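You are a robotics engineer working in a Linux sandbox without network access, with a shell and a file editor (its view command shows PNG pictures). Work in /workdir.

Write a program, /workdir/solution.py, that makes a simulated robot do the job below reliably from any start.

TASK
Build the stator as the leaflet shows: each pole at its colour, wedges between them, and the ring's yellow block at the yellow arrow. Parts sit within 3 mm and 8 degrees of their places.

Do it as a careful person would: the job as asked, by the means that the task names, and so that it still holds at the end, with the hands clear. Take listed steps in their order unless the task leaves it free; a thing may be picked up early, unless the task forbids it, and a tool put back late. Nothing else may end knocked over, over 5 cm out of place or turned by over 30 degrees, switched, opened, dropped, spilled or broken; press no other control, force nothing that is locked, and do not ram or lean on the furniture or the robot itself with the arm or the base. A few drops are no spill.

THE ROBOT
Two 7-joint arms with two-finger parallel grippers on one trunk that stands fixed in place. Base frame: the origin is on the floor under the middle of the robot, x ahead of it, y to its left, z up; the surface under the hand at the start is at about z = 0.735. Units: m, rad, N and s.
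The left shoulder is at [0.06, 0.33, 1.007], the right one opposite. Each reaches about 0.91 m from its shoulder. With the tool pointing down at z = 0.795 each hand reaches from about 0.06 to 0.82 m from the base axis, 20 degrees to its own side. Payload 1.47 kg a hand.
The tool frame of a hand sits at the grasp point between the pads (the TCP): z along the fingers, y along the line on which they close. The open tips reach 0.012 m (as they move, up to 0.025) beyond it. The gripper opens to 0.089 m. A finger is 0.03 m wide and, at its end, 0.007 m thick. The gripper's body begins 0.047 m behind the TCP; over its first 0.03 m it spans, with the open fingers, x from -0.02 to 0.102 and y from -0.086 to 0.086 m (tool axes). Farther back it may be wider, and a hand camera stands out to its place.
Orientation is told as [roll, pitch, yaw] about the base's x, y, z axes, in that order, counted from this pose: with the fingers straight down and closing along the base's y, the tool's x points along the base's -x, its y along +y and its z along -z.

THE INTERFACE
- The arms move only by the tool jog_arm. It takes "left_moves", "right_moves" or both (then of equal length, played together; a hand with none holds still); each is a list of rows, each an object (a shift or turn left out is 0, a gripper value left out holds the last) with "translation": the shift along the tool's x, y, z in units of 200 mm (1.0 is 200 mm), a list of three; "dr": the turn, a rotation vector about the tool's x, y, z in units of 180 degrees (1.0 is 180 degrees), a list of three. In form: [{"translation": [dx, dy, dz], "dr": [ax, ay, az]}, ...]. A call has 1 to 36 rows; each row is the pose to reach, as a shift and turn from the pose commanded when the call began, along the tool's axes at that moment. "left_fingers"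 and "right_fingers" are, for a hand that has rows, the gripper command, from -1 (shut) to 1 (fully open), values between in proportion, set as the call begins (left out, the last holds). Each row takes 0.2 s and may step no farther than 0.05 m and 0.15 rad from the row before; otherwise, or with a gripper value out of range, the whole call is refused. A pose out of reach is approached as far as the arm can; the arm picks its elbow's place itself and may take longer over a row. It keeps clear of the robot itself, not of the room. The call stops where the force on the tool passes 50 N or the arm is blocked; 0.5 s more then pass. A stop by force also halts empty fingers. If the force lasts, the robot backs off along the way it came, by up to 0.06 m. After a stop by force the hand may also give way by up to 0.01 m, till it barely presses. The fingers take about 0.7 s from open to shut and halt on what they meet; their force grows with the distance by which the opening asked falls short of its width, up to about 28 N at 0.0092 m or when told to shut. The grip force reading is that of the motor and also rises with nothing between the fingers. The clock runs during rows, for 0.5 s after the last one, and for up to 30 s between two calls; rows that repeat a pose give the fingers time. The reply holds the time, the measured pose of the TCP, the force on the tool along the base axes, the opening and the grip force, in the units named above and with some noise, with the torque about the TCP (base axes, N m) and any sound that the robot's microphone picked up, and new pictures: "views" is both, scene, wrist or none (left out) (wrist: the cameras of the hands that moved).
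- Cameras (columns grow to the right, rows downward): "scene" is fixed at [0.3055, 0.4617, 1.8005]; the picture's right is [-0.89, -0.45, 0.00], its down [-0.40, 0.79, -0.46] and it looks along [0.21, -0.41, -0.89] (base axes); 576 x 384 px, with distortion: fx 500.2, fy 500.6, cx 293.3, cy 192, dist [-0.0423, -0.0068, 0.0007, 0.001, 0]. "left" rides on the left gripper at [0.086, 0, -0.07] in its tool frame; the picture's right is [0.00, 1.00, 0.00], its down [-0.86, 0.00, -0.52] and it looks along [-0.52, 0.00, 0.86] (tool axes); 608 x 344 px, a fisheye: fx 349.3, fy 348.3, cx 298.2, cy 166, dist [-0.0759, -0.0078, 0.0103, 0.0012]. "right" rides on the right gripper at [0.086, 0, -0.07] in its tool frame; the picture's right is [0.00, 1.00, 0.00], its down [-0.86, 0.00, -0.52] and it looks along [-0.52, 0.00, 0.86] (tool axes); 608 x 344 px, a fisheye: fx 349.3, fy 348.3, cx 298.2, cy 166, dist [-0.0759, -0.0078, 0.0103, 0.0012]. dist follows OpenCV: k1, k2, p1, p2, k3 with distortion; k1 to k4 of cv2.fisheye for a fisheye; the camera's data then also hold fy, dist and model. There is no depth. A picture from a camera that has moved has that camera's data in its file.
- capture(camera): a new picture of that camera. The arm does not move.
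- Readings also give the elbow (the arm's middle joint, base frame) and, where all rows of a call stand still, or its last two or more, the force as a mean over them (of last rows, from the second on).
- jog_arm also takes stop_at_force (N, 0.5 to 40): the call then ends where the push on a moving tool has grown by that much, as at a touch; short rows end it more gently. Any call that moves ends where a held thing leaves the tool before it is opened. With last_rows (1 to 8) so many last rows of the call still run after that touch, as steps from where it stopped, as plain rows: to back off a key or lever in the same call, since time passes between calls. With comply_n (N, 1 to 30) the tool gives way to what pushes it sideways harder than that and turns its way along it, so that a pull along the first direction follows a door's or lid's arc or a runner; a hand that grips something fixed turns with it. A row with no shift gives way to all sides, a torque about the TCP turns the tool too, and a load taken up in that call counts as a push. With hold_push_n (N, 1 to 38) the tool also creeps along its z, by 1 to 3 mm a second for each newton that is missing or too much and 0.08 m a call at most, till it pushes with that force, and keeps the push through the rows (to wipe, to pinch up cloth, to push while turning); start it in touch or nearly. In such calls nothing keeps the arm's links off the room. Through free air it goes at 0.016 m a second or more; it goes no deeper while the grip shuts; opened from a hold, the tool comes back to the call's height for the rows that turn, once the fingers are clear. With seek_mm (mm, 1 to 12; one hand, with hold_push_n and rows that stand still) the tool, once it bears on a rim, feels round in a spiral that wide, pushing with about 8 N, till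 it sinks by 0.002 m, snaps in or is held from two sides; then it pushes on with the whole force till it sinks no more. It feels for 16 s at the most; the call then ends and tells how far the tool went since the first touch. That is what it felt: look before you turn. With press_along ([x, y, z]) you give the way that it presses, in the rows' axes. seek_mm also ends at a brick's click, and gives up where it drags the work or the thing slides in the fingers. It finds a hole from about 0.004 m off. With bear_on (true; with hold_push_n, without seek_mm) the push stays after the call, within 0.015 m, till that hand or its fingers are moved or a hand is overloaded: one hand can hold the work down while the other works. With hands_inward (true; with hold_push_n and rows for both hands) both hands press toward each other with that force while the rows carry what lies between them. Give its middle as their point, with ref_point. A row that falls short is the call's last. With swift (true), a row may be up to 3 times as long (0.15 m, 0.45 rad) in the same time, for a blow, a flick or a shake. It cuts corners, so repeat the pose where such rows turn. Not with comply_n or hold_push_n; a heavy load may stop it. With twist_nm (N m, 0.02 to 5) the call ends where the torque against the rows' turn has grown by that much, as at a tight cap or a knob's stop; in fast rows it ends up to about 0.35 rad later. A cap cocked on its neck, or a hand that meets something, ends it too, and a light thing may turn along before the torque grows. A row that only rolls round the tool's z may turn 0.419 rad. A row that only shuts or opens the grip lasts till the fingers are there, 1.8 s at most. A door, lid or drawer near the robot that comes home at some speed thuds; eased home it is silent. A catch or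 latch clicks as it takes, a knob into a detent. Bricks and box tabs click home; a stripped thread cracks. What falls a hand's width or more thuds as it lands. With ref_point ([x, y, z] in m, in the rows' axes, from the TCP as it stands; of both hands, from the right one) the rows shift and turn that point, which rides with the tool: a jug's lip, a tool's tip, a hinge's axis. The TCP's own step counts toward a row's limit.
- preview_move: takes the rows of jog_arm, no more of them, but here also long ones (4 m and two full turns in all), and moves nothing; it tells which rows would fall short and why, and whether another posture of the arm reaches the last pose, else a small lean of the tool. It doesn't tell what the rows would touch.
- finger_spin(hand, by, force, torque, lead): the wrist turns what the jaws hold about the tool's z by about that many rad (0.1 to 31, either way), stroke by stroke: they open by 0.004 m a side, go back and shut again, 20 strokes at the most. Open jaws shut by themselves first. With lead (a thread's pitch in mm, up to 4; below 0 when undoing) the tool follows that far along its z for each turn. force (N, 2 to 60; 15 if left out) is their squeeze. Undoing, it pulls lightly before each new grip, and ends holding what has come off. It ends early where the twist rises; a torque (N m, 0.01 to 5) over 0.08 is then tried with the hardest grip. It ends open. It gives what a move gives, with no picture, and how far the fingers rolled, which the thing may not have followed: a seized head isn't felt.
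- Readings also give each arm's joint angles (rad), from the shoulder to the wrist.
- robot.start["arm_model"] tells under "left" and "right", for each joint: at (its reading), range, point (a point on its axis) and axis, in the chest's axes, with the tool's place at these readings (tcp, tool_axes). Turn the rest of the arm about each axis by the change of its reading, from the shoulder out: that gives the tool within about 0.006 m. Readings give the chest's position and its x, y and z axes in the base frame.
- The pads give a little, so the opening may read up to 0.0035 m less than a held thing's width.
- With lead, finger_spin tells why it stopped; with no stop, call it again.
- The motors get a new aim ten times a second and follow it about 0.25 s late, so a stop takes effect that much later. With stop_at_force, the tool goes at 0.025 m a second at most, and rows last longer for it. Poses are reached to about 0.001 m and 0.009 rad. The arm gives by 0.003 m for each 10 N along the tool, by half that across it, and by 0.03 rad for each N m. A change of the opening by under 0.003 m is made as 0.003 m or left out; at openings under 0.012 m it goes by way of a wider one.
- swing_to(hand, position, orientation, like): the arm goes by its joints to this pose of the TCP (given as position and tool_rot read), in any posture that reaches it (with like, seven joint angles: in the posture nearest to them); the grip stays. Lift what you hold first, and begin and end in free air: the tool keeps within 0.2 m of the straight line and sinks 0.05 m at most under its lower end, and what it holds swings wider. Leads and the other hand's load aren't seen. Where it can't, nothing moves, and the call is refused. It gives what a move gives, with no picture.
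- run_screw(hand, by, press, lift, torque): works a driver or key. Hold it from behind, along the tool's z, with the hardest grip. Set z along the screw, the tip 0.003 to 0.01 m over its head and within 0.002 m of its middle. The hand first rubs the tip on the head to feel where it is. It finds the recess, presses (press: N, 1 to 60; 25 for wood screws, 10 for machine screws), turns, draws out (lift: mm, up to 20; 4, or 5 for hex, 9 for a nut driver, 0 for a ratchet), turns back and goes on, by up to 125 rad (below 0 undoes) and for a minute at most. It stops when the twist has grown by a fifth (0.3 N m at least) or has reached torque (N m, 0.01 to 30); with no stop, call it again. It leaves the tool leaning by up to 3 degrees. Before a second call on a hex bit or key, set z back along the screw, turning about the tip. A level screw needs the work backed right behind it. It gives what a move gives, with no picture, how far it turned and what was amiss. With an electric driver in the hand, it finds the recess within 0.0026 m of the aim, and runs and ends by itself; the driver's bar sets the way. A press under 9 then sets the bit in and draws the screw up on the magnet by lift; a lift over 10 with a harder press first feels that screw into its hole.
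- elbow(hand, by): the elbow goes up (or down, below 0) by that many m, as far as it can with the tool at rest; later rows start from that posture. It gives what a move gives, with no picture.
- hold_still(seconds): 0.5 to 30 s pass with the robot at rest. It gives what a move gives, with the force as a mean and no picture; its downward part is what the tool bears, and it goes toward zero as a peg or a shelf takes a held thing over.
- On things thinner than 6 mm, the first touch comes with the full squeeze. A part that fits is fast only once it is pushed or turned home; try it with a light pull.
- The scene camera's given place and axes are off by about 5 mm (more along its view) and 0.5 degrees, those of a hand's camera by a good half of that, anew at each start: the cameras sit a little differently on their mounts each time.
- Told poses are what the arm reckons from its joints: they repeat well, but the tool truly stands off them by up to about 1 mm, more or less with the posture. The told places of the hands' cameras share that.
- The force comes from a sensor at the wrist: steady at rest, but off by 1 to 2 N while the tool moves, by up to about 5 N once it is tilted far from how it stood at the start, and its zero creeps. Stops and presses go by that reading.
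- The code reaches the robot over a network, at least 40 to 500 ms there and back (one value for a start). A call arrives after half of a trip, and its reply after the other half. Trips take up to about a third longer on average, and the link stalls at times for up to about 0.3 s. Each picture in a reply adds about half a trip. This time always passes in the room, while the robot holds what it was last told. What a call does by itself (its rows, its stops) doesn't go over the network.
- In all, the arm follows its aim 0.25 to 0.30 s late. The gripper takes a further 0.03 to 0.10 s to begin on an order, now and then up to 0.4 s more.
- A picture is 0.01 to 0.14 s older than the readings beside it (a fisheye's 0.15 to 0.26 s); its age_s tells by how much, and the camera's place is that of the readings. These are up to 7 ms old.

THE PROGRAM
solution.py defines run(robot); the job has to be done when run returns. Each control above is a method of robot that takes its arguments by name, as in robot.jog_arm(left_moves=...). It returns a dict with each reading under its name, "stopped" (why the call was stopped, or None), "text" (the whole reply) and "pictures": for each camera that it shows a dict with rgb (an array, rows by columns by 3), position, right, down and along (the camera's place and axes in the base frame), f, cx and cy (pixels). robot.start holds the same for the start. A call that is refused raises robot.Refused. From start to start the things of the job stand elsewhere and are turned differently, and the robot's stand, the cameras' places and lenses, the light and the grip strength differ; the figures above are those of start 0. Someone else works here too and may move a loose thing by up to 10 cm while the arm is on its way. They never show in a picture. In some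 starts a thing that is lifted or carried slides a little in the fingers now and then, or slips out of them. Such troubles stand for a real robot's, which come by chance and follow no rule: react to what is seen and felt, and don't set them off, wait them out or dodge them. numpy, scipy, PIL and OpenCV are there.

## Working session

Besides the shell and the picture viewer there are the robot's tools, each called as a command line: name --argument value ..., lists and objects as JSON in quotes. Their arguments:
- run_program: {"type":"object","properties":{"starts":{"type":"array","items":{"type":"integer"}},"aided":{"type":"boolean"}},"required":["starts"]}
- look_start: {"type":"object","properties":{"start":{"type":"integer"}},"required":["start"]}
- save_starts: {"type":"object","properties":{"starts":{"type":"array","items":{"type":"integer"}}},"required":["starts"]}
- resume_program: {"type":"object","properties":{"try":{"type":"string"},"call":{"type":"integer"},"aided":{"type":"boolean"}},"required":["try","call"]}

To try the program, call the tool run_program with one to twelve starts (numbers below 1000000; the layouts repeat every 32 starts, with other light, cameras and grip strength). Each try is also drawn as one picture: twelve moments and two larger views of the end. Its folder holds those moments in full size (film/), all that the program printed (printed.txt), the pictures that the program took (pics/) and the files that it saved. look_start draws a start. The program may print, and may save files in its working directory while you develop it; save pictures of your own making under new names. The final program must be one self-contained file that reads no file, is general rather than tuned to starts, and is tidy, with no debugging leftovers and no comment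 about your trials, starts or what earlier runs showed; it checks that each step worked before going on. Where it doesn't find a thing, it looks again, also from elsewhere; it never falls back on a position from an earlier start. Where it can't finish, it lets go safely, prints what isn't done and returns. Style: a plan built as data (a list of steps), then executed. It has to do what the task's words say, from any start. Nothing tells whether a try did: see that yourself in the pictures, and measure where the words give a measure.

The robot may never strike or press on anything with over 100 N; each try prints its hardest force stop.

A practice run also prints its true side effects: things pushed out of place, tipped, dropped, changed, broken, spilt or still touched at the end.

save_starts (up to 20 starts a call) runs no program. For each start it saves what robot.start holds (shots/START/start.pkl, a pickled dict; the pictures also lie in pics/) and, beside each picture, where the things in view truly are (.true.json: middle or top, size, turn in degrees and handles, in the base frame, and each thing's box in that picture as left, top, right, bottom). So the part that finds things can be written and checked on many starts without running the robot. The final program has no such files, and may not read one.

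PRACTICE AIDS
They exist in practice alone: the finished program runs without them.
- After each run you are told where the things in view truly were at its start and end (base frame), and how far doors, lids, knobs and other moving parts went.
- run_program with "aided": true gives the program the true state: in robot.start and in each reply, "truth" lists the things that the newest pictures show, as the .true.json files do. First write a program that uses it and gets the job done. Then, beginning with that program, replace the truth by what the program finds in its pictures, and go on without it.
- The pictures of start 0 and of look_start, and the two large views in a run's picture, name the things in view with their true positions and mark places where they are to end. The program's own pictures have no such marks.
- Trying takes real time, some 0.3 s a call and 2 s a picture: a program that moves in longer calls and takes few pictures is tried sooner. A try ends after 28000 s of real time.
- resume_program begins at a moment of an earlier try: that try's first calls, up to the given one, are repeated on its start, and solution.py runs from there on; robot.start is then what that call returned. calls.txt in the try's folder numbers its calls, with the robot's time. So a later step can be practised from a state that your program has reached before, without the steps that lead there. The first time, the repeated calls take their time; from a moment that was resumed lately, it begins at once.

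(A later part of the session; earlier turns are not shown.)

```bash
cd /workdir; sed -n 461,900p solution.py
```

```text
    On its wide face it can be gripped by its ends only; let go on an edge, it tips over onto a side.
    """
    shape = wedge_shape()
    on_wide_face, *lying = [resting(shape, roll, 90) for roll in (0, 118.1, 180, 241.9)]
    on_edge = [raised(resting(shape, roll, 90), 7 * MM) for roll in (-82, 82)]
    grips = top_grips(0.0, 51.0, 15.6, (90, 270)) + top_grips(0.0, 55.0, 15.6, (90, 270), cost=3.0)
    return Kind("wedge", shape, "green", grips + righting_grips(shape, lying, 0.59),
                [np.eye(4), on_wide_face, *lying], [np.eye(4), *lying, *on_edge],
                seats_round(range(0, 360, 60), 49.3), [(0.0, 68.0), (0.0, 16.0)],
                (np.eye(4), frame((0.0, 0.0, 64.7 * MM), (np.pi, 0.0, 0.0))))


def ring_kind():
    """The ring waits on rails. It is held by its block: for seating by the long sides, to leave the pins free."""
    grips = (top_grips(-44.0, 6.5, 17.6, (90, 270), lean_cost=4.0)
             + top_grips(-44.0, 8.0, 27.4, (0, 180), cost=1.0, seating=False))
    return Kind("ring", ring_shape(), "yellow", grips, [raised(np.eye(4), 10 * MM), np.eye(4)], [np.eye(4)],
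                [raised(np.eye(4), YOKE_FLOOR + BLOCK_TOP)], [(0.0, 14.0), (0.0, -2.0)], sag=25 * MM)


RED, WHITE, BLUE = [pole_kind(colour) for colour in TAGS]
WEDGE, RING = wedge_kind(), ring_kind()
KINDS = [RED, WHITE, BLUE, WEDGE, RING]


@dataclass(eq=False)
class Part:
    kind: Kind
    pose: np.ndarray
    seat: int | None = None

    @property
    def middle(self):
        return place(self.pose, self.kind.shape.middle)

    @property
    def upright(self):
        return tilt_of(self.pose) < 0.2

    @property
    def body(self):
        return self.kind.shape, self.pose

    @property
    def corners(self):
        return place(self.pose, self.kind.shape.corners)


def count(parts, kind):
    return sum(part.kind is kind for part in parts)


# ---------------------------------------------------------------- seeing

CLASSES = ["red", "copper", "blue", "green", "yellow", "glare", "white", "grey", "shade", "wood",
           "black", "backdrop", "unknown"]
GREY, BLACK, BACKDROP, UNKNOWN = map(CLASSES.index, ("grey", "black", "backdrop", "unknown"))
LOOKS = {  # how well each class of pixel, in the order above, suits a stuff
    "red": [1.0, 0.3, -1.0, -1.0, -1.0, -0.6, -1.0, -0.5, -0.5, -1.0, 0.3, -0.7, 0.0],
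    "blue": [-1.0, -0.3, 1.0, -1.0, -1.0, -0.3, -1.0, 0.0, -0.2, -1.0, 0.4, -0.4, 0.0],
    "white": [-1.0, -0.3, -1.0, -1.0, -1.0, 0.6, 1.0, 0.45, 0.45, -0.4, 0.3, -0.1, 0.0],
    "green": [-1.0, -1.0, -1.0, 1.0, -1.0, -0.1, -1.0, -0.7, -0.5, -1.0, 0.3, -0.7, 0.0],
    "yellow": [-1.0, 0.0, -1.0, -1.0, 1.0, 0.0, 0.0, -0.5, -0.3, -0.5, 0.0, -0.5, 0.0],
    "copper": [0.3, 1.0, -0.3, -1.0, 0.2, -0.3, -0.5, -0.3, 0.0, -1.0, 0.4, -0.5, 0.0],
    "steel": [-0.5, -0.5, -0.5, -1.0, -1.0, 0.0, 0.2, 0.7, 0.5, -0.7, 0.5, 0.0, 0.0],
    "brass": [0.0, 0.3, 0.0, 0.0, 0.3, 0.0, 0.0, 0.0, 0.0, 0.0, 0.0, 0.0, 0.0],
    "dark": [-1.0, -0.3, -0.5, -1.0, -0.3, -0.5, -0.5, 0.7, 0.0, -1.0, 0.7, 0.5, 0.0],
}
SUITS = np.array([[0.0] * len(CLASSES), *LOOKS.values()], np.float32)
DARKEST, SATURATED = 8, 247  # pixel values beyond which colours are lost


def classify(rgb):
    """Each pixel's index in CLASSES; the wooden board serves to balance colour and brightness.

    In a washed-out picture white can't be told from the board, and paler tints have to do for the colours.
    """
    full_red, full_green, full_blue = np.moveaxis(rgb > SATURATED, 2, 0)
    washed_out = full_red.mean() > 0.2
    red, green, blue = np.moveaxis(np.log(rgb + 6.0), 2, 0)
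    channels = np.array([red - green, blue - green, green])
    wood = np.array([0.19, -0.33, 5.8 if washed_out else 4.9])
    board = np.all(abs(channels - wood[:, None, None]) < np.array([0.12, 0.16, 0.7])[:, None, None], axis=0)
    level = np.median(channels[:, board], axis=1) if board.mean() > 0.03 and not washed_out else wood
    warm, cool, light = channels + (wood * (1, 1, 0) - level)[:, None, None]
    woody = (cool < -0.16) & (warm > 0.06)
    tests = [(warm > 0.42) & (cool > -0.5) | full_red & (warm > 0.15) & (cool > -0.17),
             (warm > 0.38) | full_red & (warm > 0.2) & (cool < -0.6),
             (cool > 0.2) | full_blue & (warm < -0.14) & (cool > 0.01),
             (warm < -0.04) & ((cool < -0.28) | (warm + cool < -0.38)) | full_green & (warm < -0.14),
             ((warm > 0.12) | full_red) & (cool < -0.55),
             full_green & washed_out, ~woody & (light > 0.0) & (warm > -0.06), ~woody, light < -0.35]
    return np.select(tests, range(len(tests)), CLASSES.index("wood")).astype(np.uint8)


def sample(image, pixels, method=cv2.INTER_LINEAR):
    """The image at a two-dimensional array of pixel places."""
    return cv2.remap(image, pixels.astype(np.float32), None, method)


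class View:
    """A fisheye picture, its camera's pose, and the (shape, pose) pairs that block its sight."""

    def __init__(self, picture, pose, blockers):
        self.pose, self.blockers = pose, blockers
        self.focus = np.array([picture["f"], picture["fy"]])
        self.centre = np.array([picture["cx"], picture["cy"]])
        self.lens = np.r_[np.asarray(picture["dist"])[::-1], 1.0]
        rgb = cv2.GaussianBlur(np.asarray(picture["rgb"], np.float32), (0, 0), 0.5)
        self.rgb = rgb * max(1.0, 120.0 / np.percentile(rgb[..., 1], 75))  # an underexposed picture is made brighter
        self.classes = classify(self.rgb)
        self.classes[cv2.blur(rgb.max(2), (3, 3)) < DARKEST] = BLACK
        for shape, where in blockers:
            self.classes[self.paint(shape, where) > 0] = UNKNOWN

    @property
    def eye(self):
        return self.pose[:3, 3]

    def project(self, points, pose=None):
        pose = self.pose if pose is None else pose
        local = (points - pose[:3, 3]) @ pose[:3, :3]
        angle = np.arctan2(norm(local[..., :2], axis=-1), local[..., 2])[..., None]
        return unit(local[..., :2]) * angle * np.polyval(self.lens, angle ** 2) * self.focus + self.centre

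    def rays(self, pixels):
        offset = (np.asarray(pixels, float) - self.centre) / self.focus
        angle = bent = norm(offset, axis=-1, keepdims=True)
        for _ in range(5):
            angle = bent / np.polyval(self.lens, angle ** 2)
        return np.concatenate([unit(offset) * np.sin(angle), np.cos(angle)], axis=-1) @ self.pose[:3, :3].T

    def on_level(self, pixels, z):
        """Where the rays of the pixels meet the level z."""
        rays = self.rays(pixels)
        return self.eye + rays * (z - self.eye[2]) / np.minimum(rays[..., 2:], -1e-3)

    def open_to(self, points, blockers=()):
        """Which points lie in the picture and behind none of the (shape, pose) blockers."""
        pixels = self.project(points)
        free = np.all((pixels > 4) & (pixels < np.array(self.rgb.shape[1::-1]) - 5), axis=1)
        rays = unit(points - self.eye)
        for shape, pose in [*self.blockers, *blockers]:
            middle = place(pose, shape.middle) - self.eye
            near = np.flatnonzero(free & (norm(np.cross(rays, middle), axis=1) < shape.radius + 2 * MM))
            if len(near):
                back = inv(pose)
                free[near] = shape.entry(place(back, points[near]), place(back, self.eye), 0.5 * MM) == 1.0
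        return free

    def paint(self, shape, pose):
        """A picture of the shape in which each pixel holds its stuff's row in SUITS."""
        image = np.zeros(self.rgb.shape[:2], np.uint8)
        eye = place(inv(pose), self.eye)
        pixels = np.round(16 * self.project(place(pose, shape.corners))).astype(np.int32)
        pieces = zip(shape.solids, np.split(pixels, np.cumsum([len(solid.corners) for solid in shape.solids])))
        for solid, corners in sorted(pieces, key=lambda piece: -norm(piece[0].middle - eye)):
            cv2.fillConvexPoly(image, cv2.convexHull(corners), 1 + list(LOOKS).index(solid.stuff), shift=4)
        return image

    def suits(self, shape, pose, blockers=()):
        """How well each pixel in which the shape would show suits it, from -1 to 1."""
        painted = self.paint(shape, pose)
        shown = (painted > 0) & (self.classes != UNKNOWN)
        rows, columns = np.nonzero(shown)
        rays = self.rays(np.c_[columns, rows]) * (norm(place(pose, shape.middle) - self.eye) + shape.radius)
        shares = shape.entry(place(inv(pose), self.eye + rays), place(inv(pose), self.eye), 1 * MM)
        free = self.open_to(self.eye + rays * shares[:, None], blockers)
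        return SUITS[painted[shown], self.classes[shown]][free]

    def match(self, shape, pose, reach, blockers=()):
        """Search across a shape's edges for edges in the picture, up to reach pixels away.

        Gives the edge points for which one was found, its pixel and its normal, and how many could have been.
        """
        index = shape.edges_shown(place(inv(pose), self.eye))
        index = index[self.open_to(place(pose, shape.edge[index]), blockers)]
        pixels = self.project(place(pose, shape.edge[index]))
        along = self.project(place(pose, shape.edge[index] + shape.edge_way[index] * MM)) - pixels
        kept = index * 0.618 % 1.0 < norm(along, axis=1) - 0.2  # foreshortened edges get fewer samples
        index, pixels, along = index[kept], pixels[kept], unit(along[kept])
        across = along[:, ::-1] * (1, -1)
        if not len(index):
            return shape.edge[index], pixels, across, 0
        steps = np.arange(-reach - 1.0, reach + 1.1, 0.5)
        lines = pixels[:, None] + steps[:, None] * across[:, None]
        profile = sum(sample(self.rgb, lines + k * along[:, None], cv2.INTER_CUBIC) for k in (-1.2, 0, 1.2)) / 3
        slope = norm(profile[:, 2:] - profile[:, :-2], axis=2)
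        before, here, after = slope[:, :-2], slope[:, 1:-1], slope[:, 2:]
        contrast = here / (profile[:, 2:-2].mean(2) + 40.0)
        peaks = (here > before) & (here >= after) & (contrast > 0.045)
        merit = peaks * np.sqrt(contrast) * np.exp(-(steps[2:-2] / reach) ** 2)
        best = np.arange(len(index)), merit.argmax(1)
        bend = np.minimum(before[best] - 2 * here[best] + after[best], -1e-6)
        offset = steps[2:-2][best[1]] + 0.25 * (before[best] - after[best]) / bend
        found = peaks[best]
        tried = np.sum(found | (profile[..., 1].min(1) < SATURATED))
        return shape.edge[index[found]], (pixels + offset[:, None] * across)[found], across[found], tried

    def misfit(self, matches, pose, camera=None):
        points, pixels, across, _ = matches
        return np.sum((self.project(place(pose, points), camera) - pixels) * across, axis=1)


def support(views, shape, pose, blockers=()):
    """The share of a shape's visible edges that the views bear out."""
    matches = [view.match(shape, pose, 1.5, blockers) for view in views]
    misfits = np.concatenate([view.misfit(found, pose) for view, found in zip(views, matches)])
    return np.sum(np.exp(-(misfits / 0.8) ** 2)) / max(sum(found[3] for found in matches), 30 * len(views))


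def fit(views, shape, pose, sigma, blockers=(), pivot=None, reaches=(5.0, 3.0, 2.0, 1.5)):
    """Refine a pose by the edges in the views; sigma is how far it may shift and turn in the frame pivot."""
    pivot = frame(pose[:3, 3]) if pivot is None else pivot
    local = inv(pivot) @ pose
    x = np.zeros(6)

    def moved(change):
        return pivot @ frame(change[:3], change[3:]) @ local

    def misfits(change):
        return np.concatenate([view.misfit(found, moved(change)) for view, found in zip(views, matches)])

    for reach in reaches:
        matches = [view.match(shape, moved(x), reach, blockers) for view in views]
        if sum(len(found[0]) for found in matches) < 12:
            break
        x = least_squares(misfits, x, sigma, 0.6 * reach)
    return moved(x)


# ---------------------------------------------------------------- finding

STANDING = np.array([4 * MM, 4 * MM, 0.7 * MM, 0.005, 0.005, 0.2])  # how freely a pose may shift and turn in a fit
LEVEL = np.array([4 * MM, 4 * MM, 4 * MM, 0.005, 0.005, 0.2])
FREE = np.array([4 * MM, 4 * MM, 4 * MM, 0.15, 0.15, 0.15])
YOKE_PLAY = np.array([1.5 * MM, 1.5 * MM, 1.5 * MM, 0.004, 0.004, 0.01])
SURE, LIKELY = 0.58, 0.45  # the merits from which a part counts as seen: at once, or with more to go by
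WIDE = (8.0, 5.0, 3.0, 2.0, 1.5)  # search reaches in pixels, for a fit from a rough guess


def blobs(mask, least):
    """The pixels (column, row) of each connected patch of the mask, the largest first."""
    total, labels, stats, _ = cv2.connectedComponentsWithStats(mask.astype(np.uint8))
    order = sorted(range(1, total), key=lambda label: -stats[label, cv2.CC_STAT_AREA])
    return [np.argwhere(labels == label)[:, ::-1] for label in order if stats[label, cv2.CC_STAT_AREA] >= least]


def under(patch, image):
    """The image's values at the pixels of a patch."""
    return image[patch[:, 1], patch[:, 0]]


def find_yoke(view, blockers=(), known=None):
    """The yoke's pose, guessed from pairs of its coloured marks or from a known pose and borne out by edges, or None.

    Without a known pose, only the arrow tells the yoke from itself turned half round.
    """
    seen = [(mark, view.on_level(blob.mean(0), BOARD_Z + YOKE_RIM)) for mark in MARKS.solids
            if mark.stuff != "white" for blob in blobs(view.classes == CLASSES.index(mark.stuff), 8)[:25]]
    guesses = [] if known is None else [(np.inf, known)]
    for (mark, spot), (other, other_spot) in combinations(seen, 2):
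        drawn, found = other.middle - mark.middle, other_spot - spot
        yaw = np.arctan2(found[1], found[0]) - np.arctan2(drawn[1], drawn[0])
        if (norm(drawn) > 0.06 and abs(norm(found) / norm(drawn) - 1) < 0.08
                and (other.stuff == "yellow" if known is None else np.cos(yaw - yaw_of(known)) > 0.0)):
            pose = yawed(yaw, (spot + other_spot - place(yawed(yaw), mark.middle + other.middle)) / 2)
            guesses.append((sum(norm(place(pose, mark.middle) - spot) < 8 * MM for mark, spot in seen), pose))
    fits = [fit([view], YOKE, pose, FREE * (2, 2, 2, 0.05, 0.05, 1), blockers, reaches=(12.0, *WIDE))
            for votes, pose in sorted(guesses, key=lambda guess: -guess[0])[:4] if votes >= 3]
    supports = [support([view], YOKE, pose, blockers) for pose in fits]
    return fits[np.argmax(supports)] if max(supports, default=0.0) > 0.45 else None


def calibrate(views, yokes, camera):
    """The camera's true pose in the tool frame and the yoke's pose, from views of the yoke and the fingers.

    camera is the pose that the views were made with, yokes are the poses at which they show the yoke.
    """
    tools = [view.pose @ inv(camera) for view in views]
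    yoke_edges = [view.match(YOKE, yoke, 1.5) for view, yoke in zip(views, yokes)]
    finger_edges = []
    start = yawed(yaw_of(yokes[0]), (*yokes[0][:2, 3], BOARD_Z))
    sigma = np.r_[[6 * MM] * 3, [0.01] * 3, 0.02, 0.02, 1 * MM, 0.002, 0.002, 0.05,
                  np.tile([0.4 * MM] * 3 + [0.0015] * 3, len(views))]

    def poses(changes):
        mount, yoke, *arm_errors = [frame(change[:3], change[3:]) for change in changes.reshape(-1, 6)]
        return camera @ mount, start @ yoke, arm_errors

    def residuals(changes):
        mounted, yoke, arm_errors = poses(changes)
        return np.concatenate([*(view.misfit(edges, yoke, tool @ error @ mounted)
                                 for view, edges, tool, error in zip(views, yoke_edges, tools, arm_errors)),
                               *(views[0].misfit(edges, pose, tools[0] @ mounted) for pose, edges in finger_edges)])

    x = np.zeros(len(sigma))
    for scale in (20.0, 5.0, 1.0):
        x = least_squares(residuals, x, sigma, scale)
    bare = copy(views[0])
    for reach in (4.0, 2.5, 1.5):
        bare.pose, bare.blockers = tools[0] @ poses(x)[0], []
        finger_edges = [(pose, bare.match(shape, pose, reach)) for shape, pose in views[0].blockers]
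        x = least_squares(residuals, x, sigma, 0.6 * reach)
    return poses(x)[:2]


def credence(kind, pose, blockers, play=2 * MM):
    """From 1 for a pose that is clear of the bench and the blockers, but for the play, to 0 for one deep in them."""
    corners = place(pose, np.vstack(kind.tinted))
    gaps = [corners[:, 2] - BENCH_Z, *(shape.distance(place(inv(where), corners)) for shape, where in blockers)]
    return np.clip(1.0 + (np.min(gaps) + play) / (10 * MM), 0.0, 1.0)


def best_fit(views, kind, poses, blockers, handicaps=0.0):
    """The merit, from edges and colours, and the pose of the fit that explains the views best."""
    suits = [np.concatenate([view.suits(kind.shape, pose, blockers) for view in views]) for pose in poses]
    covered = np.array([max(0.0, suit.sum()) for suit in suits])
    merits = np.array([support(views, kind.shape, pose, blockers) * credence(kind, pose, blockers) for pose in poses])
    merits *= np.minimum(1.0, 2 * covered / [max(len(suit), 100) for suit in suits])
    best = np.argmax(merits * covered / (covered.max() + 1.0) - handicaps)
    return merits[best], poses[best]


def jolted(shape, pose):
    """The pose, and the pose turned a little to and fro about each of the shape's axes."""
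    arms = norm(np.cross((shape.corners - shape.middle)[:, None], np.eye(3)), axis=2).max(0)
    turns = np.diag(6 * MM / arms)
    return [pose @ frame(shape.middle, turn) @ frame(-shape.middle) for turn in (np.zeros(3), *turns, *-turns)]


def refine(views, kind, guesses, blockers, retries=2):
    """The merit and pose of a loose part, fitted from rough guesses. One view can't tell its height or tilt."""
    fits, handicaps = [], []
    for pose in guesses:
        pivot = frame(place(pose, kind.shape.middle))
        for sigma in (LEVEL, FREE) if len(views) > 1 else (STANDING,):
            pose = fit(views, kind.shape, pose, sigma, blockers, pivot, WIDE if sigma is FREE else WIDE[1:])
            fits.append(pose)
            handicaps.append(0.04 * (sigma is FREE))
    merit, pose = best_fit(views, kind, fits, blockers, np.array(handicaps)) if fits else (0.0, None)
    if retries and len(views) > 1 and 0.2 < merit < SURE + 0.05:
        other = refine(views, kind, jolted(kind.shape, pose), blockers, retries - 1)
        return other if other[0] > merit + 0.04 else (merit, pose)
    return merit, pose


def well_seen(views, part, blockers):
    """Whether the views would show most of the part, from steeply enough above."""
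    points = place(part.pose, part.kind.shape.skin[::15])
    return all(unit(view.eye - part.middle)[2] > 0.7 and view.open_to(points, blockers).mean() > 0.65 for view in views)


class Search:
    """A search for missing parts: in one view for those that stand on the board, in a pair of views for all."""

    def __init__(self, views, yoke, parts):
        self.views, self.view, self.yoke, self.parts = views, views[0], yoke, parts
        self.classes = [np.where((view.classes == GREY) & (view.paint(YOKE, yoke) > 0), BACKDROP, view.classes)
                        for view in views]
        self.grain = (self.view.eye[2] - BOARD_Z) / self.view.focus[0]  # a pixel's width on the board
        for shape, pose in [(MARKS, yoke), *(part.body for part in parts)]:
            self.explain(shape, pose)

    def explain(self, shape, pose):
        """Strike out the colours that this thing accounts for."""
        for view, classes in zip(self.views, self.classes):
            painted = view.paint(shape, pose)
            for row in np.unique(painted[painted > 0]):
                near = cv2.dilate(np.uint8(painted == row), np.ones((7, 7), np.uint8)) > 0
                classes[near & (classes < GREY) & (SUITS[row][classes] > 0.0)] = UNKNOWN

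    def blockers(self):
        return [(YOKE, self.yoke), *(part.body for part in self.parts)]

    def wanted(self, kind):
        return count(self.parts, kind) < len(kind.seats)

    def patches(self, kind, stuffs):
        """The unexplained patches of these stuffs on and near the board, while the kind is short of a part."""
        mask = np.isin(self.classes[0], [CLASSES.index(stuff) for stuff in stuffs if stuff in kind.shape.stuffs])
        for patch in blobs(mask, 40 * (MM / self.grain) ** 2):
            spot = self.view.on_level(patch.mean(0), BOARD_Z + 0.03)
            x, y, _ = place(inv(self.yoke), spot)
            if (self.wanted(kind) and x < LEAFLET_FOOT + 0.02 and np.all(np.abs((x, y)) < BOARD_HALF + 0.15)
                    and unit(self.view.eye - spot)[2] > 0.68
                    and np.mean(under(patch, self.classes[0]) != UNKNOWN) > 0.5):
                yield patch

    def leads(self):
        """Spots at which the colours hint at a missing part."""
        return [self.view.on_level(patch.mean(0), BOARD_Z + 0.03)
                for kind in KINDS for patch in list(self.patches(kind, (kind.colour, "copper")))[:2]]

    def level_of(self, patch):
        """The level at which the patch lies, from where its colours show in the second view."""
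        patch = patch[::1 + len(patch) // 200]
        levels = ticks(BENCH_Z, BOARD_Z + 0.13, 3 * MM)
        pixels = self.views[1].project(np.array([self.view.on_level(patch, level) for level in levels]))
        agreeing = np.mean(sample(self.classes[1], pixels, cv2.INTER_NEAREST) == under(patch, self.classes[0]), axis=1)
        return levels[agreeing >= 0.9 * agreeing.max()].mean()

    def colour_matches(self, kind, poses):
        """Those of the poses whose colours suit well once they are slid a little over the level, the best first."""
        view, padded, matches = self.view, np.pad(self.classes[0], 80, constant_values=UNKNOWN), []
        for pose in poses:
            painted = view.paint(kind.shape, pose)
            x, y, width, height = cv2.boundingRect(painted)
            painted = painted[y:y + height, x:x + width]
            anchor = place(pose, kind.telling)
            play = min(80, round(0.025 * view.focus[0] / norm(anchor - view.eye)))
            around = padded[80 + y - play:80 + y + height + play, 80 + x - play:80 + x + width + play]
            scores = sum(cv2.matchTemplate(SUITS[row][around], (painted == row).astype(np.float32), cv2.TM_CCORR)
                         for row in np.unique(painted[painted > 0]))
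            if width and scores.max() > 0.25 * np.count_nonzero(painted):
                pixel = view.project(anchor) + cv2.minMaxLoc(scores)[3] - play
                matches.append((scores.max(), shifted(pose, view.on_level(pixel, anchor[2]) - anchor)))
        return [pose for _, pose in sorted(matches, key=lambda match: -match[0])]

    def standing_at(self, kind, patch, point):
        """Rough poses of a part that stands on the board with this point of it at the patch."""
        rest = raised(kind.rests[0], self.yoke[2, 3])
        spot = self.view.on_level(patch[norm(patch - patch.mean(0), axis=1).argmin()], place(rest, point)[2])
        poses = [yawed(yaw) @ rest for yaw in np.radians(range(0, 360, 15))]
        return self.colour_matches(kind, [shifted(pose, spot - place(pose, point)) for pose in poses])[:8]

    def fallen_at(self, kind, patch, attitudes):
        """Rough poses of a part that shows the patch in one of the attitudes, at whatever height."""
        spot = self.view.on_level(patch.mean(0), self.level_of(patch))
        poses = []
        for attitude in attitudes:
            shown = place(attitude, kind.tinted).mean(axis=(0, 1))
            shown[2] += 0.6 * (place(attitude, kind.shape.corners)[:, 2].max() - shown[2])
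            poses += [yawed(yaw, spot) @ shifted(attitude, -shown) for yaw in np.radians(range(0, 360, 20))]
        poses = self.colour_matches(kind, poses)[:30]
        scored = []
        for pose in poses:
            ray = unit(place(pose, kind.shape.middle) - self.view.eye)
            deeper = [shifted(pose, depth * ray) for depth in ticks(-0.03, 0.03, 5 * MM)]
```

```bash
cd /workdir; sed -n 901,1340p solution.py
```

```text
            scores = [sum(SUITS[view.paint(kind.shape, pose), classes].sum()
                          for view, classes in zip(self.views, self.classes))
                      * credence(kind, pose, self.blockers(), 3 * MM) for pose in deeper]
            scored.append((max(scores), deeper[np.argmax(scores)]))
        return [pose for _, pose in sorted(scored, key=lambda pair: -pair[0])[:12]]

    def seated_at(self, kind, patch):
        """The poses in the yoke at which a part would show the patch."""
        poses = [self.yoke @ seat for seat in kind.seats]
        return [pose for pose in poses if np.mean(under(patch, self.view.paint(kind.shape, pose)) > 0) > 0.7]

    def consider(self, kind, patch, guesses, enough):
        """Add the part that fits best to the known ones if its merit is enough."""
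        blockers = self.blockers()
        merit, pose = refine(self.views, kind, guesses + self.seated_at(kind, patch), blockers)
        if (merit > enough and merit * credence(kind, pose, [(FIXTURES, self.yoke)], 4 * MM) > enough
                and (len(self.views) > 1 or well_seen(self.views, Part(kind, pose), blockers[:1]))):
            self.parts.append(Part(kind, pose))
            self.explain(kind.shape, pose)

    def run(self):
        for kind in KINDS:
            for patch in self.patches(kind, [kind.colour]):
                self.consider(kind, patch, self.standing_at(kind, patch, kind.telling), SURE)
        for kind in KINDS:  # in glare, a pole may stand out by its coil alone
            for patch in islice(self.patches(kind, ["copper"]), 4):
                self.consider(kind, patch, self.standing_at(kind, patch, kind.shape.middle), SURE)
        if len(self.views) > 1:
            for kind in KINDS:
                for patch in islice(self.patches(kind, (kind.colour, "copper")), 3):
                    self.consider(kind, patch, self.fallen_at(kind, patch, kind.rests), SURE + 0.06)
            for kind in KINDS:
                for patch in islice(self.patches(kind, (kind.colour, "copper")), 2):
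                    guesses = [*self.standing_at(kind, patch, kind.shape.middle)[:3],
                               *self.fallen_at(kind, patch, kind.rests)[:6], *self.fallen_at(kind, patch, kind.tumbles)]
                    self.consider(kind, patch, guesses, LIKELY)


# ---------------------------------------------------------------- moving

DOWN = np.diag([-1.0, 1.0, -1.0])
ARM_LENGTH = 0.649  # shoulder to wrist centre, stretched
WRIST_BEHIND, WRIST_ASIDE = 0.247, 0.076  # where the wrist centre lies from the TCP
CLEAR_Z = BOARD_Z + YOKE_FLOOR + PIN_TOP + 10 * MM
SWING_SINK = 0.05
SKIRT = 0.11  # how far from the yoke's open bore a part is carried past it


def between(start, end, share):
    """The pose that lies this share of the straight way from start to end."""
    step = inv(start) @ end
    return start @ frame(step[:3, 3] * share, turn_of(step) * share)


def rows(way, stride):
    """Evenly spaced poses along a way, without its first."""
    steps = [inv(a) @ b for a, b in zip(way, way[1:])]
    length = np.cumsum([0.0] + [max(norm(step[:3, 3]) / stride, norm(turn_of(step)) / 0.13, 1e-6) for step in steps])
    places = np.interp(ticks(0.0, length[-1], 1.0)[1:], length, np.arange(len(way)))
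    legs = np.minimum(places.astype(int), len(steps) - 1)
    return [between(way[leg], way[leg + 1], at - leg) for leg, at in zip(legs, places)]


def skirting(start, end, centre, share):
    """The point that lies this share of the way from start to end, going round a centre rather than over it."""
    a, b = [complex(*(point - centre)[:2]) for point in (start, end)]
    spiral = a * (b / a) ** share
    spot = spiral / abs(spiral) * max(abs(a + (b - a) * share), min(abs(spiral), SKIRT))
    return centre[0] + spot.real, centre[1] + spot.imag, start[2] + (end[2] - start[2]) * share


def heading_of(tool):
    """The way that the camera's side of the hand faces, taken from the closing line."""
    return np.arctan2(tool[1, 1], tool[0, 1]) + np.pi / 2


class Hand:
    """One arm with its gripper and its camera."""

    def __init__(self, robot, side, parts):
        self.robot, self.side, self.parts = robot, side, parts
        self.outward = 1.0 if side == "left" else -1.0
        self.shoulder = np.add(robot.start["chest position"], (0.06, 0.33 * self.outward, 0.0))
        self.read(robot.start)
        self.aim = self.pose
        picture = robot.start["pictures"][side]
        axes = Rotation.from_matrix(np.array([picture["right"], picture["down"], picture["along"]], float).T)
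        self.camera = inv(self.pose) @ frame(picture["position"], axes.as_rotvec())
        self.calibrated = False
        self.load = None  # the part in the fingers
        self.held = None  # its pose in the tool frame
        self.visited = []  # the tool poses at which it has gone for a part

    def read(self, reply):
        self.pose = frame(reply[f"{self.side}_position"])
        self.pose[:3, :3] = Rotation.from_euler("xyz", reply[f"{self.side}_tool_rot"]).as_matrix() @ DOWN
        self.force = np.array(reply.get(f"{self.side}_mean force", reply[f"{self.side}_contact_force"]))
        self.opening = reply[f"{self.side}_opening"]
        self.joints = np.array(reply[f"{self.side}_joint angles"])
        self.reply = reply

    def reach(self, tools):
        """For tool poses: the arm's spare length, and the wrist's turn from the middle of its range."""
        back = tools[..., :3, 3] - WRIST_BEHIND * tools[..., :3, 2] - self.shoulder
        x, y, z = np.moveaxis(np.einsum("...i,...ij->...j", back, tools[..., :3, :3]), -1, 0)
        return ARM_LENGTH - np.hypot(np.hypot(x, y) - WRIST_ASIDE, z), np.arctan2(y, x)

    def within_reach(self, tool, spare):
        """The pose, drawn toward the shoulder as far as is needed to leave some spare length."""
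        for _ in range(3):
            inward = unit((self.shoulder - tool[:3, 3]) * (1, 1, 0))
            tool = shifted(tool, inward * max(0.0, spare - self.reach(tool)[0]))
        return tool

    def tries(self, tool):
        """How often the hand has gone for a part at about this pose."""
        return sum(norm((pose - tool)[:3, 3]) < 6 * MM and norm((pose - tool)[:3, :3]) < 0.2 for pose in self.visited)

    def play(self, poses, opening=None, **options):
        """Go through the poses, one a row. False if the arm was stopped or fell short."""
        for first in range(0, len(poses), 20):
            batch = poses[first:first + 20]
            steps = [inv(self.aim) @ pose for pose in batch]
            options[f"{self.side}_moves"] = [{"translation": (step[:3, 3] / 0.2).tolist(),
                                              "dr": (turn_of(step) / np.pi).tolist()} for step in steps]
            if opening is not None:
                options[f"{self.side}_fingers"] = float(np.clip(2 * opening / FULL_OPENING - 1, -1, 1))
            self.read(self.robot.jog_arm(**options))
            aim = self.nearest_on([self.aim, *batch]) if self.reply["stopped"] else batch[-1]
            self.aim = aim if self.is_at(aim, 2.5 * MM, 0.025) else self.pose
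            self.mind_load()
            if self.reply["stopped"] or not self.is_at(batch[-1], 8 * MM, 0.05):
                return False
        return True

    def is_at(self, tool, distance, angle):
        miss = inv(tool) @ self.pose
        return norm(miss[:3, 3]) < distance and norm(turn_of(miss)) < angle

    def mind_load(self):
        if self.load and (self.opening < 5 * MM or "left the tool" in (self.reply["stopped"] or "")):
            name, self.load, self.aim = self.load.kind.name, None, self.pose
            raise Setback(f"the {name} slipped out of the fingers")

    def nearest_on(self, way):
        """The pose on the way that the tool has got to; a stop leaves the commanded pose there."""
        poses = [between(a, b, share) for a, b in zip(way, way[1:])
                 for share in ticks(0, 1, 0.2 * MM / (norm(a[:3, 3] - b[:3, 3]) + 0.2 * MM))]
        return min(poses, key=lambda pose: norm(pose[:3, 3] - self.pose[:3, 3]))

    def move(self, tool, stride=0.03):
        """Go straight to a pose."""
        return self.play(rows([self.aim, tool], stride))

    def feel(self, way, force):
        """Go slowly along the poses till something pushes back. True if nothing did."""
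        return self.play([row for start, end in zip([self.aim, *way], way) for row in rows([start, end], 5 * MM)],
                         stop_at_force=force)

    def crossing(self, start, end, around=None):
        """Poses from start to end, if need be around a point, that stay in reach and in the wrist's range."""
        wrist = self.outward * self.joints[6]
        wrist_turn = self.reach(end)[1] - wrist - wrap(self.reach(start)[1] - wrist)
        turn = wrist_turn + wrap(heading_of(end) - heading_of(start) - wrist_turn)
        spare = min(0.02, self.reach(start)[0], self.reach(end)[0])
        way = []
        for share in np.linspace(0.0, 1.0, 41):
            pose = yawed(turn * share) @ between(start, yawed(-turn) @ end, share)
            pose[:3, 3] = (between(start, end, share)[:3, 3] if around is None
                           else skirting(start[:3, 3], end[:3, 3], around, share))
            way.append(self.within_reach(pose, spare))
        return way

    def lowest(self, tool):
        """The level of the lowest point of the hand and its load."""
        points = hand_corners(self.opening)
        if self.load:
            points = np.vstack([points, place(self.held, self.load.kind.shape.corners)])
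        return place(tool, points)[:, 2].min()

    def above(self, tool, extra=0.0):
        """The pose, raised so that the hand and its load clear everything on the board, and by extra more."""
        level = max([CLEAR_Z, *(part.corners[:, 2].max() + 8 * MM for part in self.parts)])
        sag = self.load.kind.sag if self.load else 0.0
        return raised(tool, max(0.0, level + sag + extra - self.lowest(tool)))

    def rise(self, extra=0.0):
        """Go straight up, as far as the arm reaches, till the hand and its load are clear."""
        tool = self.above(self.aim, extra)
        if tool[2, 3] > self.aim[2, 3] + 1 * MM:
            self.move(self.within_reach(tool, 2 * MM))

    def carry(self, tool, around=None):
        """Rise, cross over everything on the board, and end above the pose."""
        self.rise()
        if tilt_of(inv(self.aim) @ yawed(heading_of(self.aim) - heading_of(tool)) @ tool) > 0.4:
            self.swing(tool)
        way = [self.above(pose) for pose in self.crossing(self.aim, self.above(tool), around)]
        if not self.play(rows([self.aim, *way], 0.03)):
            raise Setback(f"the {self.side} hand didn't get there ({self.reply['stopped'] or 'it fell short'})")

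    def swing(self, tool):
        """Go by the joints to a pose, or high above it, and bring the arm into an easy posture."""
        self.rise(SWING_SINK)
        tool = self.within_reach(self.above(tool, SWING_SINK), 0.015)
        like = [-self.outward * self.bearing(tool[:3, 3]), 0.5, 0.0, 1.5, 0.0, 1.1, self.outward * self.reach(tool)[1]]
        angles = Rotation.from_matrix(tool[:3, :3] @ DOWN).as_euler("xyz")
        try:
            self.read(self.robot.swing_to(hand=self.side, position=tool[:3, 3].tolist(), orientation=angles.tolist(),
                                          like=[float(angle) for angle in like]))
        except self.robot.Refused:
            self.play(rows([self.above(pose) for pose in self.crossing(self.aim, tool)], 0.03))
        else:
            self.aim = self.pose if self.reply["stopped"] else tool
            self.mind_load()

    def set_fingers(self, opening):
        self.play([self.aim] * 2, opening)

    def look(self, opening=None):
        """A view taken at rest, if need be after setting the fingers."""
        still = 1 if opening is None or abs(opening - self.opening) < 2 * MM else 4
        self.play([self.aim] * still, opening, views="wrist")
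        fingers = [(FINGER, pose) for pose in finger_poses(self.pose, self.opening)]
        return View(self.reply["pictures"][self.side], self.pose @ self.camera, fingers)

    def viewpoint(self, target, distance, heading, slant=0.0):
        """The tool pose whose camera looks at the target from the heading's side, slant off the vertical."""
        camera = yawed(heading, target) @ frame(turn=(0.0, slant, 0.0)) @ raised(np.eye(4), distance)
        camera[:3, :3] = camera[:3, :3] @ np.array([[0.0, -1.0, 0.0], [-1.0, 0.0, 0.0], [0.0, 0.0, -1.0]])
        return self.within_reach(camera @ inv(self.camera), 0.02)

    def look_at(self, target, distance, turn=0.0):
        """A view from straight above the target, with the wrist turned from the middle of its range."""
        self.swing(self.viewpoint(target, distance, self.bearing(target) + turn))
        return self.look(FULL_OPENING)

    def look_twice(self, target):
        """Two close views of the target from above, side by side."""
        self.swing(self.viewpoint(target, 0.26, self.bearing(target)))
        middle, views = self.aim, []
        for side in (-1, 1):
            self.move(shifted(middle, 0.04 * side * middle[:3, 1]))
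            views.append(self.look(FULL_OPENING))
        return views

    def park(self):
        self.swing(self.viewpoint(self.shoulder + (0.39, 0.17 * self.outward, -0.25), 0.38, 0.3 * self.outward, 0.3))

    def bearing(self, point):
        """The direction from the shoulder to a point."""
        return np.arctan2(point[1] - self.shoulder[1], point[0] - self.shoulder[0])


# ---------------------------------------------------------------- choosing hands and grips

JAW_GAPS = {6 * MM: 0.0, 3.5 * MM: 0.3, 2 * MM: 3.0}  # between pad and part as the fingers come down, and their costs
RELEASE_GAP = 3 * MM
DETOUR = 6.0  # the cost of setting a part down on the way
SHOVE = 45 * MM  # how far the fingers push a part that they can't grip where it lies
DEAD_END = 100.0  # the cost of leaving it where no way onward is known
EXTENT = np.array([0.35, 0.6])  # half the size of a height map, whose cells are 1 mm wide
FINGER_SKIN, GRIPPER_SKIN = [np.vstack([shape.edge, shape.skin]) for shape in (FINGER, GRIPPER)]


@dataclass
class Move:
    """One push, or one pick and place: to the seat with this index, or to a pose on the board."""
    cost: float
    hand: Hand
    part: Part
    grip: Grip
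    opening: float
    target: np.ndarray
    seat: int | None = None


def backed_off(tool, distance):
    """The tool moved as nearly upward as it can without a shift along its closing line."""
    return shifted(tool, distance * unit(UP - tool[2, 1] * tool[:3, 1]))


def cells(points):
    """The index into a height map for points in the yoke's frame."""
    return tuple(np.rint((np.clip(points[..., axis], -half, half) + half) / MM).astype(int)
                 for axis, half in enumerate(EXTENT))


def stamped(heights, bodies):
    """The height map, raised to the tops of (shape, pose) pairs in the yoke's frame."""
    heights = heights.copy()
    for solid, pose in [(solid, pose) for shape, pose in bodies for solid in shape.solids]:
        window = tuple(slice(index.min(), index.max() + 1) for index in cells(place(pose, solid.corners)))
        x, y = np.mgrid[window] * MM - EXTENT[:, None, None]
        a, b, c, d = (solid.planes @ inv(pose)).T[..., None, None]
        c = np.where(abs(c) < 1e-6, 1e-6, c)
        z = -(a * x + b * y + d) / c
        top, bottom = np.where(c > 0, z, np.inf).min(0), np.where(c < 0, z, -np.inf).max(0)
        heights[window] = np.maximum(heights[window], np.where(top >= bottom, top, -np.inf))
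    return heights


BARE = stamped(np.full(np.add(cells(EXTENT), 1), BENCH_Z - BOARD_Z, np.float32),
               [(FIXTURES, np.eye(4)), (YOKE, np.eye(4))])


class Room:
    """What the hands have to keep clear of, as a map of its heights."""

    def __init__(self, yoke, parts):
        self.yoke, self.local = yoke, inv(yoke)
        self.heights = stamped(BARE, [(part.kind.shape, self.local @ part.pose) for part in parts])
        self.fine, self.coarse = [cv2.dilate(self.heights, np.ones((size, size), np.uint8)) for size in (3, 15)]

    def level(self, points):
        return self.yoke[2, 3] + self.heights[cells(place(self.local, points))]

    def clearance(self, points, level):
        """How far points lie from the nearest thing that rises above the level."""
        low = (self.heights < level - self.yoke[2, 3]).astype(np.uint8)
        return MM * cv2.distanceTransform(low, cv2.DIST_L2, 5)[cells(place(self.local, points))]

    def admits(self, tools, opening, roomy=False):
        """Whether the hand can come down to tool poses; if roomy, with some room to spare."""
        def clear(points, heights, margin):
            local = self.local @ tools
            spots = points @ np.swapaxes(local[..., :3, :3], -1, -2) + local[..., None, :3, 3]
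            return np.all(spots[..., 2] > heights[cells(spots)] + margin, axis=-1)

        fingers = finger_points(opening, FINGER_SKIN[::12] if roomy else FINGER_SKIN)
        return clear(fingers, self.coarse if roomy else self.fine, 0.5 * MM) & clear(GRIPPER_SKIN, self.coarse, 5 * MM)

    def stops(self, kind):
        """Poses at which a part could be set down on the board, and what a stay there costs."""
        spots = place(self.yoke, list(product(ticks(-0.11, 0.11, 0.045), ticks(-0.34, 0.34, 0.045), [0.0])))
        poses, costs = [], []
        for spot, room in zip(spots, self.clearance(spots, self.yoke[2, 3] + 1 * MM) - kind.shape.radius):
            for rest, yaw in product(kind.set_downs, np.radians(range(0, 360, 30))) if room > 0.0 else ():
                poses.append(yawed(yaw, spot) @ shifted(rest, place(rest, kind.shape.middle) * (-1, -1, 0)))
                costs.append(DETOUR + 40.0 * max(0.0, 0.06 - room))
        return np.array(poses).reshape(-1, 4, 4), np.array(costs)


def strain(hands, kind, grips, poses):
    """The cost, by pose, hand and grip, of holding a part there and of lifting it clear from there."""
    heights = poses[:, 2, :].T
    lowest = (kind.shape.corners @ heights[:3]).min(0) + heights[3]
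    tools = poses[:, None] @ np.array([grip.tool for grip in grips])
    lifted = tools.copy()
    lifted[..., 2, 3] += np.maximum(CLEAR_Z + kind.sag - lowest, 10 * MM)[:, None]
    sound = (tools[..., 2, 2] < -0.4) & (abs(tools[..., 2, 1]) < 0.6)
    costs = []
    for hand in hands:
        spare, wrist = hand.reach(lifted)
        wrist = np.maximum(abs(wrist), abs(hand.reach(tools)[1]))
        cost = (np.maximum(0.0, 0.05 - spare) / 0.017) ** 2 + 2 * np.maximum(0.0, wrist - 2.0) ** 2 + abs(spare - 0.2)
        costs.append(np.where(sound & (spare > 5 * MM) & (spare < 0.3) & (wrist < 2.7), cost, np.inf))
    return np.stack(costs, axis=1) + [grip.cost for grip in grips] + 4 * tools[:, None, :, 2, 1] ** 2


class Router:
    """The ways in which one loose part can be brought on; the first of the hands is the one at work."""

    def __init__(self, hands, yoke, parts, part, last_resort=False):
        self.hands, self.part, self.kind = hands, part, part.kind
        self.room = Room(yoke, [other for other in parts if other is not part])
        part.pose = min((part.pose @ twin for twin in self.kind.twins), key=lambda pose: pose[:3, 2] @ (1.0, 0.0, -3.0))
        grips = self.kind.grips
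        if not part.upright:
            level, lowest = self.room.level(part.middle), part.corners[:, 2].min()
            if abs(lowest - level) < 4 * MM:  # it lies on what is under it, whose height is better known
                part.pose, lowest = raised(part.pose, level - lowest), level
            grips = grips + rescue_grips(self.kind.shape, part.pose, max(level, lowest))
        if last_resort:
            grips = grips + scattered_grips(*part.body)
        costs = np.array([self.first_costs(grips, gap) + extra for gap, extra in JAW_GAPS.items()])
        best = [index for index in np.argsort(costs.min(axis=(0, 1)))[:30] if np.isfinite(costs[..., index]).any()]
        self.grips, self.pick = [grips[index] for index in best], costs.min(0)[:, best]
        self.gaps = np.array(list(JAW_GAPS))[costs.min(1).argmin(0)[best]]

    def costs(self, grips, poses, gap, roomy=False):
        """The cost, by pose, hand and grip, of holding the part where the fingers have this gap to open in."""
        costs = strain(self.hands, self.kind, grips, poses)
        for index, grip in enumerate(grips):
            worth = np.flatnonzero(np.isfinite(costs[..., index]).any(1))
            costs[worth[~self.room.admits(poses[worth] @ grip.tool, grip.width + 2 * gap, roomy)], :, index] = np.inf
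        return costs

    def first_costs(self, grips, gap):
        """The cost, by hand and grip, of taking hold where the part is; what was tried before costs more."""
        tried = [[hand.tries(self.part.pose @ grip.tool) for grip in grips] for hand in self.hands]
        opened, shut = [self.costs(grips, self.part.pose[None], space)[0] for space in (gap, -2 * MM)]
        return np.maximum(opened, shut) + 2.0 * np.array(tried) + [[0.0], [1.0]]

    def move(self, cost, hand, grip, target, seat=None):
        opening = self.grips[grip].width + 2 * self.gaps[grip]
        return Move(cost, self.hands[hand], self.part, self.grips[grip], opening, target, seat)

    def seating(self, grips, goal):
        """The cost, by hand and grip, of putting the part into the yoke."""
        return np.where([grip.seating for grip in grips], self.costs(grips, goal[None], RELEASE_GAP)[0], np.inf)

    @cached_property
    def stops(self):
        """Poses on the board, what a stay there costs, and the costs of leaving and of fetching the part there."""
        poses, stay = self.room.stops(self.kind)
        return poses, stay, *(self.costs(grips, poses, max(JAW_GAPS), True) for grips in (self.grips, self.kind.grips))

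    def by_stop(self, put):
        """The best move to a stop, or None; put is the cost of the last leg of the way on from there."""
        poses, stay, leave, fetch = self.stops
        if not np.isfinite(leave).any():
            return None
        onward = stay + (fetch + put).min(axis=(1, 2))
        for _ in range(2):
            again = (fetch + onward[:, None, None]).min(0)
            onward = np.minimum(onward, stay + (fetch + again).min(axis=(1, 2)))
        total = self.pick + leave + np.minimum(onward, stay + DEAD_END)[:, None, None]
        stop, hand, grip = np.unravel_index(total.argmin(), total.shape)
        return self.move(total.min(), hand, grip, poses[stop]) if np.isfinite(total.min()) else None

    def to_seat(self, seat):
        """The cheapest first move on the way to the seat, or None."""
        if not self.grips:
            return None
        goal = self.room.yoke @ raised(self.kind.seats[seat], self.kind.release)
        total = self.pick + self.seating(self.grips, goal)
        moves = [self.move(total.min(), *np.unravel_index(total.argmin(), total.shape), goal, seat)]
        if total.min() > DETOUR:
            moves.append(self.by_stop(self.seating(self.kind.grips, goal)))
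        return min((move for move in moves if move and move.cost < DEAD_END), key=lambda move: move.cost, default=None)

    def aside(self):
        """The cheapest move to an open place on the board, or None."""
        return self.by_stop(np.where([grip.seating for grip in self.kind.grips], 0.0, np.inf)) if self.grips else None

    def shove(self):
        """The best push that slides a low-lying part to where it has more room, or None."""
        part, points, moves = self.part, place(self.part.pose, self.kind.shape.skin), []
        for heading in np.radians(range(0, 360, 15)) if points[:, 2].max() < BOARD_Z + 50 * MM else ():
```

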